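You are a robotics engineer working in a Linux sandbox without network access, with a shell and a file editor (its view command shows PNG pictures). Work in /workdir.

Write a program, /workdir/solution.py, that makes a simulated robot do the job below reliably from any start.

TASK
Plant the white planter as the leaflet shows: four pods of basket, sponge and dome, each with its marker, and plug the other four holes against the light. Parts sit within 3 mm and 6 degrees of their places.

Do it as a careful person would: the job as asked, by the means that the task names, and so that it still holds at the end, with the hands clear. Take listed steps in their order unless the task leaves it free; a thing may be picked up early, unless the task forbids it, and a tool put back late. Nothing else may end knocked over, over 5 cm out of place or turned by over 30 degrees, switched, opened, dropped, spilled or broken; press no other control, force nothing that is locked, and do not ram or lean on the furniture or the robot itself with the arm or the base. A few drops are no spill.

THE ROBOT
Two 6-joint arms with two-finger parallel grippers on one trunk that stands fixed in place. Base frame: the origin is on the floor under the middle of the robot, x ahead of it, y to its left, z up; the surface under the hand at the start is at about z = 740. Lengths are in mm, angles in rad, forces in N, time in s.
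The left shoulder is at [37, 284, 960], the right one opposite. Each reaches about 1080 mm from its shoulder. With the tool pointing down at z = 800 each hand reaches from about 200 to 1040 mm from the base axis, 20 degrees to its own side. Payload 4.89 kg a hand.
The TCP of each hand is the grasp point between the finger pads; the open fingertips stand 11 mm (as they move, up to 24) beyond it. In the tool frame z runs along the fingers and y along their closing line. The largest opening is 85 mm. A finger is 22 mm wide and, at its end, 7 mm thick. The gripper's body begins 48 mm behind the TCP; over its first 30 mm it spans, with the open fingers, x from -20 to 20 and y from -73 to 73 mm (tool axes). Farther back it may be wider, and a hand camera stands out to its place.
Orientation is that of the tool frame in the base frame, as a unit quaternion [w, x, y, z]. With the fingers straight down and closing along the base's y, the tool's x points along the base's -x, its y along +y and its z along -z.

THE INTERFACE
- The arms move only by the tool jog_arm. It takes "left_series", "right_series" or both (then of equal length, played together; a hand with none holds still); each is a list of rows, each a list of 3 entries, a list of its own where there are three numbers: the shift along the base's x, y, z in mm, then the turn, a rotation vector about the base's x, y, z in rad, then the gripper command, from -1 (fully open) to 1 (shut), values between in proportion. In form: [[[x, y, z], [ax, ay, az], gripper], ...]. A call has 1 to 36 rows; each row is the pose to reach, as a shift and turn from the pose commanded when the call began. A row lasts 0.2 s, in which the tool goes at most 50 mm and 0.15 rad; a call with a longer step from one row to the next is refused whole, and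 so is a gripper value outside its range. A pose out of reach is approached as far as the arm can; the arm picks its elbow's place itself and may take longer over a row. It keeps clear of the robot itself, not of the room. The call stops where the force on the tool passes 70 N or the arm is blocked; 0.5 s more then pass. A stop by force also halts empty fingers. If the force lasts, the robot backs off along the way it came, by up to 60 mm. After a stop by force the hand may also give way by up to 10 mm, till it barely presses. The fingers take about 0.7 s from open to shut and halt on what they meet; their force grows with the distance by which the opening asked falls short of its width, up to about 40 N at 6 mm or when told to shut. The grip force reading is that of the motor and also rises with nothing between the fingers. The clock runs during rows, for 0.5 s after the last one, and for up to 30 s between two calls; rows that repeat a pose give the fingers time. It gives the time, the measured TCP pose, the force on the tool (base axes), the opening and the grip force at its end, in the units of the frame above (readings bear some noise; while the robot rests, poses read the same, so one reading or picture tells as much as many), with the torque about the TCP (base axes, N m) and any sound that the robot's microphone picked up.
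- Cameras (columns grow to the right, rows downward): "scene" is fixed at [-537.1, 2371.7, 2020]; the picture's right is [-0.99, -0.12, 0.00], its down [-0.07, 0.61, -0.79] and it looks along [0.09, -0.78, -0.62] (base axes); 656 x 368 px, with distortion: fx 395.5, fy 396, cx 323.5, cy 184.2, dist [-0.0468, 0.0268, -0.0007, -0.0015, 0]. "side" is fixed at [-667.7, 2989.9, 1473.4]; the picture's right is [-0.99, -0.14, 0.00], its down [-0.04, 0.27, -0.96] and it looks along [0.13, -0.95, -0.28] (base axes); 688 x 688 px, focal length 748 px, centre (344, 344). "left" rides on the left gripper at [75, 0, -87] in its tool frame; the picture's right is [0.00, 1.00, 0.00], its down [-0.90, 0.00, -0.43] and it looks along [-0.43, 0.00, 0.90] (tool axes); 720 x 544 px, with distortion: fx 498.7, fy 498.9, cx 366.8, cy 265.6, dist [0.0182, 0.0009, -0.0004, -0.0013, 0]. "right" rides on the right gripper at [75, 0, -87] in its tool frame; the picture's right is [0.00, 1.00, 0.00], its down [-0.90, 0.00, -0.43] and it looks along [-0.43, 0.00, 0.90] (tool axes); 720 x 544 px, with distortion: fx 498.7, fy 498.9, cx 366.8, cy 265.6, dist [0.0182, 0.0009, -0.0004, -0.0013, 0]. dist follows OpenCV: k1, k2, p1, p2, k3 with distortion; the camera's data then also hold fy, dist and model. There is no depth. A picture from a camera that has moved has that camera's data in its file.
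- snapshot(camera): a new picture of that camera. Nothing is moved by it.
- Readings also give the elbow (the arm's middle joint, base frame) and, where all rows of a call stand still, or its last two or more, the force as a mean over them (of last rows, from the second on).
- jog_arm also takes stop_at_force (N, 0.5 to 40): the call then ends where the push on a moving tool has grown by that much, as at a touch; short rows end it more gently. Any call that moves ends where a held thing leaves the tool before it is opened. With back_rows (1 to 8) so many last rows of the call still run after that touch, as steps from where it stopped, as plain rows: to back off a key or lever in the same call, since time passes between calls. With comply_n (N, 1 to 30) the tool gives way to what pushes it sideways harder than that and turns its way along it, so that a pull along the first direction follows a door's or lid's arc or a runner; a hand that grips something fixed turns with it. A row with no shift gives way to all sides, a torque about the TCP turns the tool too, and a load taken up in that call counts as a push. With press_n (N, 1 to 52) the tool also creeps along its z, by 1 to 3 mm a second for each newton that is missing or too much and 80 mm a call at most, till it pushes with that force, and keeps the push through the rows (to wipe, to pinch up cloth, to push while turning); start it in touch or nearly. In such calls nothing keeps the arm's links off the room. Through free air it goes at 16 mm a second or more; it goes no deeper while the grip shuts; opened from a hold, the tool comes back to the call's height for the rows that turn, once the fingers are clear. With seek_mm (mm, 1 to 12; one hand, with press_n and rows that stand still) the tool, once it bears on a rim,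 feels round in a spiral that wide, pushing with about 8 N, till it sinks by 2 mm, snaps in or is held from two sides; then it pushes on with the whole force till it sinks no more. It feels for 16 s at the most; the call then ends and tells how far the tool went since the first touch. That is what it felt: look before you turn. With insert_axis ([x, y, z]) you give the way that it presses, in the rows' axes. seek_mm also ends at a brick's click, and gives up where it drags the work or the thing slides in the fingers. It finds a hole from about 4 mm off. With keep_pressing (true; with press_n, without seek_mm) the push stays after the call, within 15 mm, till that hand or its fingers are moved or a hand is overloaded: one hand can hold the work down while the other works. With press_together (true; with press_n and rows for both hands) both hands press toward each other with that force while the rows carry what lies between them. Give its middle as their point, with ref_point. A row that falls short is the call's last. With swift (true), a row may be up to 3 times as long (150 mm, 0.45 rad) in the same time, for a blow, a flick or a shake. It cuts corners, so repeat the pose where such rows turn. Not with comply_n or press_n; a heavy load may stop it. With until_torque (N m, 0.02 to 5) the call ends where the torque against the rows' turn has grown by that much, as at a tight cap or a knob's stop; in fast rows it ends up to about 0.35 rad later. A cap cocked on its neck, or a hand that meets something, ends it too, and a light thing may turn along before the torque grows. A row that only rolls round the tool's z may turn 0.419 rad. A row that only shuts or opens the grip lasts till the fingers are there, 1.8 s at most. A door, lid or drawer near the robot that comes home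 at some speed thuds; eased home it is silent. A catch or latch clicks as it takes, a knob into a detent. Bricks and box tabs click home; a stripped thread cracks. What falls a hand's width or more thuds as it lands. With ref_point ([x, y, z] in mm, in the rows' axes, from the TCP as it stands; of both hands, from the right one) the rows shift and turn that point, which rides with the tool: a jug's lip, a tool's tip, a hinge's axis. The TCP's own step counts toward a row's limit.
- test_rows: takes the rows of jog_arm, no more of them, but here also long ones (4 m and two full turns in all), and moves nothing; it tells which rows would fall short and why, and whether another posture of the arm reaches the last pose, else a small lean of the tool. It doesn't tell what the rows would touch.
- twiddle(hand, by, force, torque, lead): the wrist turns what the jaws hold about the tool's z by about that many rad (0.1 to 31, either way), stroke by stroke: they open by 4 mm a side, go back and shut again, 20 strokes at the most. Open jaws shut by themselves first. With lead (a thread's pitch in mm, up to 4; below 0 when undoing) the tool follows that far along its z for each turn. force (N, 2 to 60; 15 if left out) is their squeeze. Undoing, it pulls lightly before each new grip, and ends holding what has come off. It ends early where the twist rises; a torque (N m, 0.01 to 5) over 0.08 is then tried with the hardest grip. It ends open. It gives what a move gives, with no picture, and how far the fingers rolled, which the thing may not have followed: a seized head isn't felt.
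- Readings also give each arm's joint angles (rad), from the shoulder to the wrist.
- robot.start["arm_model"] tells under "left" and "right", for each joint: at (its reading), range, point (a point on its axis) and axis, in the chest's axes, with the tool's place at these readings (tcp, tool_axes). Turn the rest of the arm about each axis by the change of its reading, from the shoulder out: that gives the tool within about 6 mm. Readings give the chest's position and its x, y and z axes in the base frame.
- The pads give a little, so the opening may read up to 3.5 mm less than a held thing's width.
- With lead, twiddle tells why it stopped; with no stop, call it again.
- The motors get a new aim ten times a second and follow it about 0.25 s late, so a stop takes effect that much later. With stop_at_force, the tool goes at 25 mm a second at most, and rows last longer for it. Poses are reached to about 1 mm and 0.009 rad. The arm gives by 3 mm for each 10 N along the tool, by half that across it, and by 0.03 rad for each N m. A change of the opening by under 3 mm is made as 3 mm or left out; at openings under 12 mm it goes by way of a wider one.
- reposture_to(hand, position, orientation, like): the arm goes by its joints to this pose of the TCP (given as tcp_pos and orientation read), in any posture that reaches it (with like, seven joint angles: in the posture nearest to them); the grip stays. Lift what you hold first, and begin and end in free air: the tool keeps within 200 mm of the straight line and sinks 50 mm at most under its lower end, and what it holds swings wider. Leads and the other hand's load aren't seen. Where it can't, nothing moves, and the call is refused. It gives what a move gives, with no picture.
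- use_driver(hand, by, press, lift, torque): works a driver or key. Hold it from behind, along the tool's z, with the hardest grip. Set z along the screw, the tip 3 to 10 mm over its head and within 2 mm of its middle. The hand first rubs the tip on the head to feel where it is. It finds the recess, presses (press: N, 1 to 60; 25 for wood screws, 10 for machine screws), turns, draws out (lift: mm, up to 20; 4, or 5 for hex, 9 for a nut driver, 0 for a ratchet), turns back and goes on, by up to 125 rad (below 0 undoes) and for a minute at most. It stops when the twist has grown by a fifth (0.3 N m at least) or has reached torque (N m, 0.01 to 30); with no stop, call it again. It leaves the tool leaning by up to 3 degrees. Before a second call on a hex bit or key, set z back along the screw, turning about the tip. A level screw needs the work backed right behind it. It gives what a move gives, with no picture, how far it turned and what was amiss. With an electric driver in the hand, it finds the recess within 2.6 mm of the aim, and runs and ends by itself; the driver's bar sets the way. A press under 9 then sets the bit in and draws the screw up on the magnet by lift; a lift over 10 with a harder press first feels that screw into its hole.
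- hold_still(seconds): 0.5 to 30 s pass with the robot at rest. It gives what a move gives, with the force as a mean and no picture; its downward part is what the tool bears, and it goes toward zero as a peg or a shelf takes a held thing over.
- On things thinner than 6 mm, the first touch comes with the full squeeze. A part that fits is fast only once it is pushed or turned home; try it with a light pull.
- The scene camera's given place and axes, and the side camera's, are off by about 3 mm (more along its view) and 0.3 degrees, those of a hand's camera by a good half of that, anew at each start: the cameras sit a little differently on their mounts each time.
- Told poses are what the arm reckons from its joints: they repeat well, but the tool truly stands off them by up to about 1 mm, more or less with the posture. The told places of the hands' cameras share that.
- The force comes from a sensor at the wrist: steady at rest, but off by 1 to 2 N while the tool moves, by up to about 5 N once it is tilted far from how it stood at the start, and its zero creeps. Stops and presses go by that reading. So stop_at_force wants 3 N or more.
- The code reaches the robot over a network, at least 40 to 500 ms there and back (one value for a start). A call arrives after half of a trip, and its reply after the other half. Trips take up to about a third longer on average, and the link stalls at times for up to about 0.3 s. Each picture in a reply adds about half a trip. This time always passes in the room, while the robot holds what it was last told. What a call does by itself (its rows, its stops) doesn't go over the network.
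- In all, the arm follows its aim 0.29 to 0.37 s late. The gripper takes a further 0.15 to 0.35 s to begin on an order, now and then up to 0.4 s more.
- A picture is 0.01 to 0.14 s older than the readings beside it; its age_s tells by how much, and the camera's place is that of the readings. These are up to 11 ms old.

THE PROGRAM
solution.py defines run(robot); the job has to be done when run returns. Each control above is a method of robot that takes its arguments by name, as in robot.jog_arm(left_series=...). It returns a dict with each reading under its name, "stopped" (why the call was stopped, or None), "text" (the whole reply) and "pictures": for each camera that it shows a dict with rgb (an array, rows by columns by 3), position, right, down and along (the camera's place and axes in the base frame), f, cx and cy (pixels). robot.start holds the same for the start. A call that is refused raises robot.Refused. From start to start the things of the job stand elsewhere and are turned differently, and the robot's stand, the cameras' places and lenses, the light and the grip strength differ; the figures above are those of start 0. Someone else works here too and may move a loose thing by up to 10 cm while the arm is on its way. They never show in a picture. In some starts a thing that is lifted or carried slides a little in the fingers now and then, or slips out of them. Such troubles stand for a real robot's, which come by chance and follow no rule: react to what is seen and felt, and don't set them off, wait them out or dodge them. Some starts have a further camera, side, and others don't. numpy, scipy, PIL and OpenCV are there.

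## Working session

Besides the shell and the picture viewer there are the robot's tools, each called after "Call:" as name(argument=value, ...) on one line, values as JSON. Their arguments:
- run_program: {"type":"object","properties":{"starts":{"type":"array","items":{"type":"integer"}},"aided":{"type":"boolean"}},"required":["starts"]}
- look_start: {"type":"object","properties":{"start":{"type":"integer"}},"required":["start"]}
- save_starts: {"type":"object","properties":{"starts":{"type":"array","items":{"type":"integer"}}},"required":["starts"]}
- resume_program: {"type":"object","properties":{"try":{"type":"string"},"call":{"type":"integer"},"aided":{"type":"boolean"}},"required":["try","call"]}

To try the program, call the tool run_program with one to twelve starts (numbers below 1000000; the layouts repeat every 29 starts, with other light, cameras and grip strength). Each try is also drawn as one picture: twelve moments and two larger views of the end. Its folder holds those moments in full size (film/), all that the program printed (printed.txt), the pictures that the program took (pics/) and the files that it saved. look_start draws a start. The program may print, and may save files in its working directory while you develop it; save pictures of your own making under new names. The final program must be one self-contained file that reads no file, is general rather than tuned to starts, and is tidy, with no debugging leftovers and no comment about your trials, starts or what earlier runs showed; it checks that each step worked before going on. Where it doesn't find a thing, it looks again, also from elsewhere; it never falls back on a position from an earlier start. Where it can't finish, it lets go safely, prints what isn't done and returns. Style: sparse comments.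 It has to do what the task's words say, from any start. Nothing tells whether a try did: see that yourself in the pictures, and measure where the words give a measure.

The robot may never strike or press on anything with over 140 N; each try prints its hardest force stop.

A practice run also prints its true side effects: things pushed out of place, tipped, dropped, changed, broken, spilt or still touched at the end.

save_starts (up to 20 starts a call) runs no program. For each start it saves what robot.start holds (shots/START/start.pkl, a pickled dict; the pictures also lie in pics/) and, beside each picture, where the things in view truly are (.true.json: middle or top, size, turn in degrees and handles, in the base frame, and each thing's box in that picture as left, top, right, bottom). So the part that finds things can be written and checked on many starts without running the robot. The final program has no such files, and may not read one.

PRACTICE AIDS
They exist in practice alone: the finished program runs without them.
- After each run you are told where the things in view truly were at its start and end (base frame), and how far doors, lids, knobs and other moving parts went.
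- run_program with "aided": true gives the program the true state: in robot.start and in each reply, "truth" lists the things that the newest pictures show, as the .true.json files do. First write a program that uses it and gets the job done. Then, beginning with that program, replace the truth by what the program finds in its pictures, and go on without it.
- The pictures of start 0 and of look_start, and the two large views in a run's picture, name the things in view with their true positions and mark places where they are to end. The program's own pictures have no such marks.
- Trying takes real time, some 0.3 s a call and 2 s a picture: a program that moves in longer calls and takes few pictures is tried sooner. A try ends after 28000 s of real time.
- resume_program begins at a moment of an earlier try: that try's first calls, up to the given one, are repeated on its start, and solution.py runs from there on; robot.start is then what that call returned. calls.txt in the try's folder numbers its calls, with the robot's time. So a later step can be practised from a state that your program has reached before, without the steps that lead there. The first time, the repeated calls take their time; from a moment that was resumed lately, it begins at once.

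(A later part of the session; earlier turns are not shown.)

Call:
run_program(starts=[102,103,104,105,106,107,108,109,110,111,112,113], aided=true)

```text
start 102: the program ran to its end; ended at 63 s after 35 calls; force stops 0; side effects: none; picture: runs/010_start102/film.png
truly, at the start (base frame, mm): white planter middle [683.0, 22.0, 787.0], turned -117.0 degrees; pod basket middle [551.0, 251.0, 773.0], turned -90.0 degrees; sown peat sponge middle [486.0, 302.0, 750.0], turned -72.0 degrees; pod dome middle [551.0, -244.0, 765.0], turned -90.0 degrees; hole plug middle [551.0, -317.0, 759.0], turned -90.0 degrees; basil marker middle [551.0, -384.0, 794.0], turned -90.0 degrees; pod basket middle [623.0, 251.0, 773.0], turned -90.0 degrees; sown peat sponge middle [581.0, 381.0, 750.0], turned 1.0 degrees; pod dome middle [612.0, -210.0, 765.0], turned 48.0 degrees; hole plug middle [623.0, -317.0, 759.0], turned -65.0 degrees; dill marker middle [623.0, -384.0, 794.0], turned -90.0 degrees; pod basket middle [695.0, 251.0, 773.0], turned -90.0 degrees; sown peat sponge middle [654.0, 381.0, 750.0], turned 17.0 degrees; pod dome middle [695.0, -244.0, 765.0], turned -90.0 degrees; hole plug middle [695.0, -317.0, 759.0], turned -40.0 degrees; thyme marker middle [695.0, -384.0, 794.0], turned -90.0 degrees
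truly, at the end (base frame, mm): white planter middle [683.0, 22.0, 787.0], turned -117.0 degrees; pod basket middle [551.0, 251.0, 773.0], turned -90.0 degrees; sown peat sponge middle [486.0, 302.0, 750.0], turned -72.0 degrees; pod dome middle [551.0, -244.0, 765.0], turned -90.0 degrees; hole plug middle [551.0, -317.0, 759.0], turned -90.0 degrees; basil marker middle [551.0, -384.0, 794.0], turned -90.0 degrees; pod basket middle [623.0, 251.0, 773.0], turned -90.0 degrees; sown peat sponge middle [581.0, 381.0, 750.0], turned 1.0 degrees; pod dome middle [612.0, -210.0, 765.0], turned 48.0 degrees; hole plug middle [623.0, -317.0, 759.0], turned -65.0 degrees; dill marker middle [623.0, -384.0, 794.0], turned -90.0 degrees; pod basket middle [695.0, 251.0, 773.0], turned -90.0 degrees; sown peat sponge middle [654.0, 381.0, 750.0], turned 17.0 degrees; pod dome middle [695.0, -244.0, 765.0], turned -90.0 degrees; hole plug middle [695.0, -317.0, 759.0], turned -40.0 degrees; thyme marker middle [695.0, -384.0, 794.0], turned -90.0 degrees
skip side 807 [ 772. -403. 1338.]
skip cal 811 [ 754. -133. 1265.]
skip side 808 [ 774.  396. 1338.]

start 103: the program ran to its end; ended at 59 s after 35 calls; force stops 0; side effects: none; picture: runs/010_start103/film.png
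truly, at the start (base frame, mm): white planter middle [649.0, -50.0, 787.0], turned -95.0 degrees; pod basket middle [518.0, 189.0, 773.0], turned 35.0 degrees; sown peat sponge middle [483.0, 285.0, 750.0], turned 94.0 degrees; pod dome middle [511.0, -238.0, 757.0], turned -64.0 degrees; hole plug middle [494.0, -370.0, 751.0], turned 106.0 degrees; basil marker middle [551.0, -434.0, 794.0], turned -90.0 degrees; pod basket middle [623.0, 201.0, 773.0], turned -90.0 degrees; sown peat sponge middle [651.0, 333.0, 750.0], turned 162.0 degrees; pod dome middle [623.0, -294.0, 765.0], turned -90.0 degrees; hole plug middle [604.0, -368.0, 759.0], turned 115.0 degrees; dill marker middle [623.0, -434.0, 794.0], turned -90.0 degrees; pod basket middle [700.0, 168.0, 773.0], turned 139.0 degrees; sown peat sponge middle [691.0, 331.0, 750.0], turned 0.0 degrees; pod dome middle [682.0, -263.0, 765.0], turned 11.0 degrees; hole plug middle [695.0, -367.0, 759.0], turned -40.0 degrees; thyme marker middle [695.0, -434.0, 794.0], turned -90.0 degrees
truly, at the end (base frame, mm): white planter middle [649.0, -50.0, 787.0], turned -95.0 degrees; pod basket middle [518.0, 189.0, 773.0], turned 35.0 degrees; sown peat sponge middle [483.0, 285.0, 750.0], turned 94.0 degrees; pod dome middle [511.0, -238.0, 757.0], turned -64.0 degrees; hole plug middle [494.0, -370.0, 751.0], turned 106.0 degrees; basil marker middle [551.0, -434.0, 794.0], turned -90.0 degrees; pod basket middle [623.0, 201.0, 773.0], turned -90.0 degrees; sown peat sponge middle [651.0, 333.0, 750.0], turned 162.0 degrees; pod dome middle [623.0, -294.0, 765.0], turned -90.0 degrees; hole plug middle [604.0, -368.0, 759.0], turned 115.0 degrees; dill marker middle [623.0, -434.0, 794.0], turned -90.0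 degrees; pod basket middle [700.0, 168.0, 773.0], turned 139.0 degrees; sown peat sponge middle [691.0, 331.0, 750.0], turned 0.0 degrees; pod dome middle [682.0, -263.0, 765.0], turned 11.0 degrees; hole plug middle [695.0, -367.0, 759.0], turned -40.0 degrees; thyme marker middle [695.0, -434.0, 794.0], turned -90.0 degrees
skip side 800 [ 765. -446. 1337.]
skip side 817 [ 781.  350. 1338.]
skip cal 798 [ 727.  106. 1265.]

start 104: the program ran to its end; ended at 51 s after 31 calls; force stops 0; side effects: none; picture: runs/010_start104/film.png
truly, at the start (base frame, mm): white planter middle [750.0, -12.0, 787.0], turned -97.0 degrees; pod basket middle [575.0, 215.0, 773.0], turned -149.0 degrees; sown peat sponge middle [559.0, 389.0, 750.0], turned 165.0 degrees; pod dome middle [614.0, -144.0, 756.0], turned -99.0 degrees; hole plug middle [575.0, -275.0, 759.0], turned -145.0 degrees; basil marker middle [594.0, -385.0, 794.0], turned -94.0 degrees; pod basket middle [687.0, 295.0, 773.0], turned 121.0 degrees; sown peat sponge middle [648.0, 370.0, 759.0], turned 128.0 degrees; pod dome middle [675.0, -250.0, 765.0], turned -94.0 degrees; hole plug middle [670.0, -323.0, 759.0], turned -69.0 degrees; dill marker middle [666.0, -389.0, 794.0], turned -94.0 degrees; pod basket middle [758.0, 187.0, 755.0], turned -145.0 degrees; sown peat sponge middle [704.0, 358.0, 768.0], turned -83.0 degrees; pod dome middle [747.0, -254.0, 765.0], turned -94.0 degrees; hole plug middle [742.0, -327.0, 759.0], turned -44.0 degrees; thyme marker middle [738.0, -394.0, 794.0], turned -94.0 degrees
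truly, at the end (base frame, mm): white planter middle [750.0, -12.0, 787.0], turned -97.0 degrees; pod basket middle [575.0, 215.0, 773.0], turned -149.0 degrees; sown peat sponge middle [559.0, 389.0, 750.0], turned 165.0 degrees; pod dome middle [614.0, -144.0, 756.0], turned -99.0 degrees; hole plug middle [575.0, -275.0, 759.0], turned -145.0 degrees; basil marker middle [594.0, -385.0, 794.0], turned -94.0 degrees; pod basket middle [687.0, 295.0, 773.0], turned 121.0 degrees; sown peat sponge middle [648.0, 370.0, 759.0], turned 128.0 degrees; pod dome middle [675.0, -250.0, 765.0], turned -94.0 degrees; hole plug middle [670.0, -323.0, 759.0], turned -69.0 degrees; dill marker middle [666.0, -389.0, 794.0], turned -94.0 degrees; pod basket middle [758.0, 187.0, 755.0], turned -145.0 degrees; sown peat sponge middle [704.0, 358.0, 768.0], turned -83.0 degrees; pod dome middle [747.0, -254.0, 765.0], turned -94.0 degrees; hole plug middle [742.0, -327.0, 759.0], turned -44.0 degrees; thyme marker middle [738.0, -394.0, 794.0], turned -94.0 degrees
skip side 843 [ 813. -410. 1338.]
skip cal 851 [ 811. -162. 1266.]
skip side 848 [ 818.  386. 1338.]
skip cal 862 [ 816.  140. 1266.]
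skip cal 801 [ 707.   96. 1304.]

start 105: the program ran to its end; ended at 69 s after 40 calls; force stops 0; side effects: none; picture: runs/010_start105/film.png
truly, at the start (base frame, mm): white planter middle [605.0, 5.0, 787.0], turned -87.0 degrees; pod basket middle [501.0, 251.0, 773.0], turned -90.0 degrees; sown peat sponge middle [460.0, 332.0, 768.0], turned 166.0 degrees; pod dome middle [467.0, -176.0, 756.0], turned -19.0 degrees; hole plug middle [448.0, -334.0, 755.0], turned 50.0 degrees; basil marker middle [501.0, -384.0, 794.0], turned -90.0 degrees; pod basket middle [563.0, 192.0, 764.0], turned -87.0 degrees; sown peat sponge middle [584.0, 358.0, 768.0], turned 55.0 degrees; pod dome middle [563.0, -205.0, 765.0], turned 128.0 degrees; hole plug middle [573.0, -317.0, 759.0], turned -65.0 degrees; dill marker middle [573.0, -384.0, 794.0], turned -90.0 degrees; pod basket middle [645.0, 251.0, 773.0], turned -90.0 degrees; sown peat sponge middle [655.0, 386.0, 750.0], turned 174.0 degrees; pod dome middle [640.0, -189.0, 759.0], turned 101.0 degrees; hole plug middle [645.0, -317.0, 759.0], turned -40.0 degrees; thyme marker middle [645.0, -384.0, 794.0], turned -90.0 degrees
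truly, at the end (base frame, mm): white planter middle [605.0, 5.0, 787.0], turned -87.0 degrees; pod basket middle [501.0, 251.0, 773.0], turned -90.0 degrees; sown peat sponge middle [460.0, 332.0, 768.0], turned 166.0 degrees; pod dome middle [467.0, -176.0, 756.0], turned -19.0 degrees; hole plug middle [448.0, -334.0, 755.0], turned 50.0 degrees; basil marker middle [501.0, -384.0, 794.0], turned -90.0 degrees; pod basket middle [563.0, 192.0, 764.0], turned -87.0 degrees; sown peat sponge middle [584.0, 358.0, 768.0], turned 55.0 degrees; pod dome middle [563.0, -205.0, 765.0], turned 128.0 degrees; hole plug middle [573.0, -317.0, 759.0], turned -65.0 degrees; dill marker middle [573.0, -384.0, 794.0], turned -90.0 degrees; pod basket middle [645.0, 251.0, 773.0], turned -90.0 degrees; sown peat sponge middle [655.0, 386.0, 750.0], turned 174.0 degrees; pod dome middle [640.0, -189.0, 759.0], turned 101.0 degrees; hole plug middle [645.0, -317.0, 759.0], turned -40.0 degrees; thyme marker middle [645.0, -384.0, 794.0], turned -90.0 degrees

start 106: the program ran to its end; ended at 63 s after 40 calls; force stops 0; side effects: none; picture: runs/010_start106/film.png
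truly, at the start (base frame, mm): white planter middle [513.0, -7.0, 787.0], turned -14.0 degrees; pod basket middle [401.0, 251.0, 773.0], turned -90.0 degrees; sown peat sponge middle [399.0, 355.0, 768.0], turned -86.0 degrees; pod basket middle [473.0, 251.0, 773.0], turned -90.0 degrees; sown peat sponge middle [510.0, 381.0, 750.0], turned 175.0 degrees; pod dome middle [473.0, -244.0, 765.0], turned -90.0 degrees; hole plug middle [473.0, -317.0, 759.0], turned -65.0 degrees; dill marker middle [473.0, -384.0, 794.0], turned -90.0 degrees; pod basket middle [524.0, 184.0, 755.0], turned 20.0 degrees; sown peat sponge middle [566.0, 355.0, 768.0], turned 166.0 degrees; pod dome middle [563.0, -190.0, 757.0], turned -77.0 degrees; hole plug middle [545.0, -317.0, 759.0], turned -40.0 degrees; thyme marker middle [545.0, -384.0, 794.0], turned -90.0 degrees; pod basket middle [639.0, 186.0, 755.0], turned 161.0 degrees; sown peat sponge middle [617.0, 326.0, 768.0], turned -90.0 degrees; pod dome middle [617.0, -244.0, 765.0], turned -90.0 degrees
truly, at the end (base frame, mm): white planter middle [513.0, -7.0, 787.0], turned -14.0 degrees; pod basket middle [401.0, 251.0, 773.0], turned -90.0 degrees; sown peat sponge middle [399.0, 355.0, 768.0], turned -86.0 degrees; pod dome middle [410.0, -117.0, 757.0], turned -9.0 degrees; hole plug middle [389.0, -316.0, 759.0], turned -60.0 degrees; basil marker middle [401.0, -384.0, 794.0], turned -90.0 degrees; pod basket middle [473.0, 251.0, 773.0], turned -90.0 degrees; sown peat sponge middle [510.0, 381.0, 750.0], turned 175.0 degrees; pod dome middle [473.0, -244.0, 765.0], turned -90.0 degrees; hole plug middle [473.0, -317.0, 759.0], turned -65.0 degrees; dill marker middle [473.0, -384.0, 794.0], turned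 -90.0 degrees; pod basket middle [524.0, 184.0, 755.0], turned 20.0 degrees; sown peat sponge middle [566.0, 355.0, 768.0], turned 166.0 degrees; pod dome middle [563.0, -190.0, 757.0], turned -77.0 degrees; hole plug middle [545.0, -317.0, 759.0], turned -40.0 degrees; thyme marker middle [545.0, -384.0, 794.0], turned -90.0 degrees

start 107: the program ran to its end; ended at 64 s after 40 calls; force stops 0; side effects: none; picture: runs/010_start107/film.png
truly, at the start (base frame, mm): white planter middle [501.0, -23.0, 787.0], turned -31.0 degrees; pod basket middle [335.0, 196.0, 755.0], turned 128.0 degrees; sown peat sponge middle [371.0, 272.0, 768.0], turned -13.0 degrees; pod dome middle [391.0, -314.0, 765.0], turned -86.0 degrees; pod basket middle [473.0, 201.0, 773.0], turned -90.0 degrees; sown peat sponge middle [473.0, 276.0, 768.0], turned -90.0 degrees; pod dome middle [452.0, -281.0, 765.0], turned -153.0 degrees; pod basket middle [545.0, 201.0, 773.0], turned -90.0 degrees; sown peat sponge middle [545.0, 276.0, 768.0], turned -90.0 degrees; pod dome middle [530.0, -274.0, 765.0], turned -77.0 degrees; hole plug middle [535.0, -365.0, 759.0], turned -39.0 degrees; thyme marker middle [537.0, -432.0, 794.0], turned -89.0 degrees; pod basket middle [617.0, 201.0, 773.0], turned -90.0 degrees; sown peat sponge middle [617.0, 276.0, 768.0], turned -90.0 degrees; pod dome middle [595.0, -237.0, 760.0], turned -74.0 degrees; hole plug middle [607.0, -363.0, 759.0], turned -14.0 degrees
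truly, at the end (base frame, mm): white planter middle [501.0, -23.0, 787.0], turned -31.0 degrees; pod basket middle [335.0, 196.0, 755.0], turned 128.0 degrees; sown peat sponge middle [371.0, 272.0, 768.0], turned -13.0 degrees; pod dome middle [391.0, -314.0, 765.0], turned -86.0 degrees; hole plug middle [391.0, -368.0, 759.0], turned -89.0 degrees; basil marker middle [393.0, -435.0, 794.0], turned -89.0 degrees; pod basket middle [473.0, 201.0, 773.0], turned -90.0 degrees; sown peat sponge middle [473.0, 276.0, 768.0], turned -90.0 degrees; pod dome middle [452.0, -281.0, 765.0], turned -153.0 degrees; hole plug middle [463.0, -366.0, 759.0], turned -64.0 degrees; dill marker middle [465.0, -433.0, 794.0], turned -89.0 degrees; pod basket middle [545.0, 201.0, 773.0], turned -90.0 degrees; sown peat sponge middle [545.0, 276.0, 768.0], turned -90.0 degrees; pod dome middle [530.0, -274.0, 765.0], turned -77.0 degrees; hole plug middle [535.0, -365.0, 759.0], turned -39.0 degrees; thyme marker middle [537.0, -432.0, 794.0], turned -89.0 degrees

start 108: the program ran to its end; ended at 61 s after 34 calls; force stops 0; side effects: none; picture: runs/010_start108/film.png
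truly, at the start (base frame, mm): white planter middle [719.0, 1.0, 787.0], turned -90.0 degrees; pod basket middle [601.0, 251.0, 773.0], turned -90.0 degrees; sown peat sponge middle [588.0, 386.0, 750.0], turned 177.0 degrees; pod dome middle [567.0, -161.0, 756.0], turned 59.0 degrees; hole plug middle [601.0, -317.0, 759.0], turned -90.0 degrees; basil marker middle [601.0, -384.0, 794.0], turned -90.0 degrees; pod basket middle [673.0, 251.0, 773.0], turned -90.0 degrees; sown peat sponge middle [692.0, 357.0, 768.0], turned 27.0 degrees; pod dome middle [685.0, -188.0, 759.0], turned 13.0 degrees; hole plug middle [673.0, -317.0, 759.0], turned -65.0 degrees; dill marker middle [673.0, -384.0, 794.0], turned -90.0 degrees; pod basket middle [745.0, 251.0, 773.0], turned -90.0 degrees; sown peat sponge middle [745.0, 326.0, 768.0], turned -90.0 degrees; pod dome middle [745.0, -244.0, 765.0], turned -90.0 degrees; hole plug middle [737.0, -326.0, 759.0], turned 107.0 degrees; thyme marker middle [745.0, -384.0, 794.0], turned -90.0 degrees
truly, at the end (base frame, mm): white planter middle [719.0, 1.0, 787.0], turned -90.0 degrees; pod basket middle [601.0, 251.0, 773.0], turned -90.0 degrees; sown peat sponge middle [588.0, 386.0, 750.0], turned 177.0 degrees; pod dome middle [567.0, -161.0, 756.0], turned 59.0 degrees; hole plug middle [601.0, -317.0, 759.0], turned -90.0 degrees; basil marker middle [601.0, -384.0, 794.0], turned -90.0 degrees; pod basket middle [673.0, 251.0, 773.0], turned -90.0 degrees; sown peat sponge middle [692.0, 357.0, 768.0], turned 27.0 degrees; pod dome middle [685.0, -188.0, 759.0], turned 13.0 degrees; hole plug middle [673.0, -317.0, 759.0], turned -65.0 degrees; dill marker middle [673.0, -384.0, 794.0], turned -90.0 degrees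; pod basket middle [745.0, 251.0, 773.0], turned -90.0 degrees; sown peat sponge middle [745.0, 326.0, 768.0], turned -90.0 degrees; pod dome middle [745.0, -244.0, 765.0], turned -90.0 degrees; hole plug middle [737.0, -326.0, 759.0], turned 107.0 degrees; thyme marker middle [745.0, -384.0, 794.0], turned -90.0 degrees
skip side 850 [ 821. -402. 1338.]
skip cal 830 [ 783. -151. 1266.]
skip side 853 [ 824.  395. 1338.]
skip cal 831 [ 785.  153. 1266.]

start 109: the program ran to its end; ended at 66 s after 36 calls; force stops 0; side effects: none; picture: runs/010_start109/film.png
truly, at the start (base frame, mm): white planter middle [659.0, 19.0, 787.0], turned -92.0 degrees; pod basket middle [514.0, 215.0, 773.0], turned -80.0 degrees; sown peat sponge middle [522.0, 335.0, 768.0], turned -8.0 degrees; pod dome middle [504.0, -159.0, 756.0], turned 158.0 degrees; hole plug middle [538.0, -334.0, 759.0], turned 21.0 degrees; basil marker middle [548.0, -406.0, 794.0], turned -86.0 degrees; pod basket middle [623.0, 251.0, 773.0], turned -90.0 degrees; sown peat sponge middle [623.0, 326.0, 768.0], turned -90.0 degrees; pod dome middle [573.0, -254.0, 765.0], turned -132.0 degrees; hole plug middle [615.0, -335.0, 759.0], turned -61.0 degrees; dill marker middle [620.0, -401.0, 794.0], turned -86.0 degrees; pod basket middle [695.0, 251.0, 773.0], turned -90.0 degrees; sown peat sponge middle [695.0, 326.0, 768.0], turned -90.0 degrees; pod dome middle [688.0, -229.0, 765.0], turned 74.0 degrees; hole plug middle [687.0, -330.0, 759.0], turned -36.0 degrees; thyme marker middle [692.0, -397.0, 794.0], turned -86.0 degrees
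truly, at the end (base frame, mm): white planter middle [659.0, 19.0, 787.0], turned -92.0 degrees; pod basket middle [514.0, 215.0, 773.0], turned -80.0 degrees; sown peat sponge middle [522.0, 335.0, 768.0], turned -8.0 degrees; pod dome middle [504.0, -159.0, 756.0], turned 158.0 degrees; hole plug middle [538.0, -334.0, 759.0], turned 21.0 degrees; basil marker middle [548.0, -406.0, 794.0], turned -86.0 degrees; pod basket middle [623.0, 251.0, 773.0], turned -90.0 degrees; sown peat sponge middle [623.0, 326.0, 768.0], turned -90.0 degrees; pod dome middle [573.0, -254.0, 765.0], turned -132.0 degrees; hole plug middle [615.0, -335.0, 759.0], turned -61.0 degrees; dill marker middle [620.0, -401.0, 794.0], turned -86.0 degrees; pod basket middle [695.0, 251.0, 773.0], turned -90.0 degrees; sown peat sponge middle [695.0, 326.0, 768.0], turned -90.0 degrees; pod dome middle [688.0, -229.0, 765.0], turned 74.0 degrees; hole plug middle [687.0, -330.0, 759.0], turned -36.0 degrees; thyme marker middle [692.0, -397.0, 794.0], turned -86.0 degrees
skip side 801 [ 766. -415. 1338.]
skip side 808 [ 773.  383. 1338.]

start 110: the program ran to its end; ended at 58 s after 36 calls; force stops 0; side effects: none; picture: runs/010_start110/film.png
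truly, at the start (base frame, mm): white planter middle [624.0, -24.0, 787.0], turned -87.0 degrees; pod basket middle [551.0, 189.0, 755.0], turned -131.0 degrees; sown peat sponge middle [551.0, 326.0, 768.0], turned -90.0 degrees; pod dome middle [523.0, -236.0, 765.0], turned 68.0 degrees; hole plug middle [497.0, -295.0, 755.0], turned 173.0 degrees; basil marker middle [551.0, -384.0, 794.0], turned -90.0 degrees; pod basket middle [623.0, 251.0, 773.0], turned -90.0 degrees; sown peat sponge middle [609.0, 355.0, 768.0], turned 150.0 degrees; pod dome middle [623.0, -244.0, 765.0], turned -90.0 degrees; hole plug middle [623.0, -317.0, 759.0], turned -65.0 degrees; dill marker middle [623.0, -384.0, 794.0], turned -90.0 degrees; pod basket middle [706.0, 285.0, 773.0], turned 113.0 degrees; sown peat sponge middle [672.0, 356.0, 768.0], turned -83.0 degrees; pod dome middle [705.0, -231.0, 765.0], turned -106.0 degrees; hole plug middle [695.0, -317.0, 759.0], turned -40.0 degrees; thyme marker middle [695.0, -384.0, 794.0], turned -90.0 degrees
truly, at the end (base frame, mm): white planter middle [624.0, -24.0, 787.0], turned -87.0 degrees; pod basket middle [551.0, 189.0, 755.0], turned -131.0 degrees; sown peat sponge middle [551.0, 326.0, 768.0], turned -90.0 degrees; pod dome middle [523.0, -236.0, 765.0], turned 68.0 degrees; hole plug middle [497.0, -295.0, 755.0], turned 173.0 degrees; basil marker middle [551.0, -384.0, 794.0], turned -90.0 degrees; pod basket middle [623.0, 251.0, 773.0], turned -90.0 degrees; sown peat sponge middle [609.0, 355.0, 768.0], turned 150.0 degrees; pod dome middle [623.0, -244.0, 765.0], turned -90.0 degrees; hole plug middle [623.0, -317.0, 759.0], turned -65.0 degrees; dill marker middle [623.0, -384.0, 794.0], turned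 -90.0 degrees; pod basket middle [706.0, 285.0, 773.0], turned 113.0 degrees; sown peat sponge middle [672.0, 356.0, 768.0], turned -83.0 degrees; pod dome middle [705.0, -231.0, 765.0], turned -106.0 degrees; hole plug middle [695.0, -317.0, 759.0], turned -40.0 degrees; thyme marker middle [695.0, -384.0, 794.0], turned -90.0 degrees
skip side 806 [ 772. -401. 1338.]
skip side 808 [ 774.  395. 1338.]

start 111: the program ran to its end; ended at 61 s after 34 calls; force stops 0; side effects: none; picture: runs/010_start111/film.png
truly, at the start (base frame, mm): white planter middle [697.0, 4.0, 787.0], turned -90.0 degrees; pod basket middle [570.0, 275.0, 773.0], turned 108.0 degrees; sown peat sponge middle [621.0, 360.0, 768.0], turned -48.0 degrees; pod dome middle [561.0, -220.0, 765.0], turned -17.0 degrees; hole plug middle [547.0, -323.0, 755.0], turned -7.0 degrees; basil marker middle [598.0, -385.0, 794.0], turned -91.0 degrees; pod basket middle [673.0, 251.0, 773.0], turned -90.0 degrees; sown peat sponge middle [673.0, 326.0, 768.0], turned -90.0 degrees; pod dome middle [668.0, -191.0, 759.0], turned 77.0 degrees; hole plug middle [658.0, -282.0, 759.0], turned -179.0 degrees; dill marker middle [670.0, -386.0, 794.0], turned -91.0 degrees; pod basket middle [762.0, 217.0, 773.0], turned 61.0 degrees; sown peat sponge middle [727.0, 297.0, 768.0], turned -122.0 degrees; pod dome middle [745.0, -248.0, 765.0], turned -91.0 degrees; hole plug middle [743.0, -321.0, 759.0], turned -41.0 degrees; thyme marker middle [742.0, -388.0, 794.0], turned -91.0 degrees
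truly, at the end (base frame, mm): white planter middle [697.0, 4.0, 787.0], turned -90.0 degrees; pod basket middle [570.0, 275.0, 773.0], turned 108.0 degrees; sown peat sponge middle [621.0, 360.0, 768.0], turned -48.0 degrees; pod dome middle [561.0, -220.0, 765.0], turned -17.0 degrees; hole plug middle [547.0, -323.0, 755.0], turned -7.0 degrees; basil marker middle [598.0, -385.0, 794.0], turned -91.0 degrees; pod basket middle [673.0, 251.0, 773.0], turned -90.0 degrees; sown peat sponge middle [673.0, 326.0, 768.0], turned -90.0 degrees; pod dome middle [668.0, -191.0, 759.0], turned 77.0 degrees; hole plug middle [658.0, -282.0, 759.0], turned -179.0 degrees; dill marker middle [670.0, -386.0, 794.0], turned -91.0 degrees; pod basket middle [762.0, 217.0, 773.0], turned 61.0 degrees; sown peat sponge middle [727.0, 297.0, 768.0], turned -122.0 degrees; pod dome middle [745.0, -248.0, 765.0], turned -91.0 degrees; hole plug middle [743.0, -321.0, 759.0], turned -41.0 degrees; thyme marker middle [742.0, -388.0, 794.0], turned -91.0 degrees
skip side 848 [ 818. -406. 1338.]
skip cal 814 [ 764. -149. 1266.]
skip side 851 [ 822.  391. 1338.]
skip cal 811 [ 763.  156. 1266.]

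start 112: the program ran to its end; ended at 65 s after 40 calls; force stops 0; side effects: none; picture: runs/010_start112/film.png
truly, at the start (base frame, mm): white planter middle [496.0, 17.0, 787.0], turned -86.0 degrees; pod basket middle [320.0, 252.0, 752.0], turned -98.0 degrees; sown peat sponge middle [390.0, 382.0, 750.0], turned 167.0 degrees; pod dome middle [342.0, -176.0, 756.0], turned 76.0 degrees; hole plug middle [376.0, -280.0, 759.0], turned -71.0 degrees; pod basket middle [473.0, 251.0, 773.0], turned -90.0 degrees; sown peat sponge middle [492.0, 355.0, 768.0], turned -154.0 degrees; pod dome middle [443.0, -246.0, 765.0], turned -127.0 degrees; hole plug middle [473.0, -317.0, 759.0], turned -65.0 degrees; dill marker middle [473.0, -384.0, 794.0], turned -90.0 degrees; pod basket middle [538.0, 217.0, 773.0], turned 7.0 degrees; sown peat sponge middle [569.0, 388.0, 750.0], turned 175.0 degrees; pod dome middle [516.0, -230.0, 765.0], turned -67.0 degrees; hole plug middle [545.0, -317.0, 759.0], turned -40.0 degrees; thyme marker middle [545.0, -384.0, 794.0], turned -90.0 degrees; pod basket middle [622.0, 152.0, 764.0], turned 96.0 degrees
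truly, at the end (base frame, mm): white planter middle [496.0, 17.0, 787.0], turned -86.0 degrees; pod basket middle [320.0, 252.0, 752.0], turned -98.0 degrees; sown peat sponge middle [390.0, 382.0, 750.0], turned 167.0 degrees; pod dome middle [342.0, -176.0, 756.0], turned 76.0 degrees; hole plug middle [376.0, -280.0, 759.0], turned -71.0 degrees; basil marker middle [401.0, -384.0, 794.0], turned -90.0 degrees; pod basket middle [473.0, 251.0, 773.0], turned -90.0 degrees; sown peat sponge middle [492.0, 355.0, 768.0], turned -154.0 degrees; pod dome middle [443.0, -246.0, 765.0], turned -127.0 degrees; hole plug middle [473.0, -317.0, 759.0], turned -65.0 degrees; dill marker middle [473.0, -384.0, 794.0], turned -90.0 degrees; pod basket middle [538.0, 217.0, 773.0], turned 7.0 degrees; sown peat sponge middle [569.0, 388.0, 750.0], turned 175.0 degrees; pod dome middle [516.0, -230.0, 765.0], turned -67.0 degrees; hole plug middle [545.0, -317.0, 759.0], turned -40.0 degrees; thyme marker middle [545.0, -384.0, 794.0], turned -90.0 degrees

start 113: the program ran to its end; ended at 65 s after 34 calls; force stops 0; side effects: none; picture: runs/010_start113/film.png
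truly, at the start (base frame, mm): white planter middle [702.0, 11.0, 787.0], turned -79.0 degrees; pod basket middle [496.0, 188.0, 755.0], turned 167.0 degrees; sown peat sponge middle [489.0, 349.0, 750.0], turned -92.0 degrees; pod dome middle [507.0, -166.0, 756.0], turned -108.0 degrees; hole plug middle [543.0, -335.0, 759.0], turned -90.0 degrees; basil marker middle [543.0, -402.0, 794.0], turned -90.0 degrees; pod basket middle [623.0, 251.0, 773.0], turned -90.0 degrees; sown peat sponge middle [603.0, 385.0, 750.0], turned 180.0 degrees; pod dome middle [600.0, -235.0, 765.0], turned -113.0 degrees; hole plug middle [615.0, -335.0, 759.0], turned -65.0 degrees; dill marker middle [615.0, -402.0, 794.0], turned -90.0 degrees; pod basket middle [695.0, 251.0, 773.0], turned -90.0 degrees; sown peat sponge middle [695.0, 326.0, 768.0], turned -90.0 degrees; pod dome middle [686.0, -261.0, 765.0], turned -90.0 degrees; hole plug middle [687.0, -334.0, 759.0], turned -40.0 degrees; thyme marker middle [687.0, -401.0, 794.0], turned -90.0 degrees
truly, at the end (base frame, mm): white planter middle [702.0, 11.0, 787.0], turned -79.0 degrees; pod basket middle [496.0, 188.0, 755.0], turned 167.0 degrees; sown peat sponge middle [489.0, 349.0, 750.0], turned -92.0 degrees; pod dome middle [507.0, -166.0, 756.0], turned -108.0 degrees; hole plug middle [543.0, -335.0, 759.0], turned -90.0 degrees; basil marker middle [543.0, -402.0, 794.0], turned -90.0 degrees; pod basket middle [623.0, 251.0, 773.0], turned -90.0 degrees; sown peat sponge middle [603.0, 385.0, 750.0], turned 180.0 degrees; pod dome middle [600.0, -235.0, 765.0], turned -113.0 degrees; hole plug middle [615.0, -335.0, 759.0], turned -65.0 degrees; dill marker middle [615.0, -402.0, 794.0], turned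 -90.0 degrees; pod basket middle [695.0, 251.0, 773.0], turned -90.0 degrees; sown peat sponge middle [695.0, 326.0, 768.0], turned -90.0 degrees; pod dome middle [686.0, -261.0, 765.0], turned -90.0 degrees; hole plug middle [687.0, -334.0, 759.0], turned -40.0 degrees; thyme marker middle [687.0, -401.0, 794.0], turned -90.0 degrees
skip side 797 [ 761. -417. 1338.]
skip cal 821 [ 770. -142. 1266.]
skip side 804 [ 769.  380. 1338.]
skip cal 812 [ 767.  163. 1266.]
```

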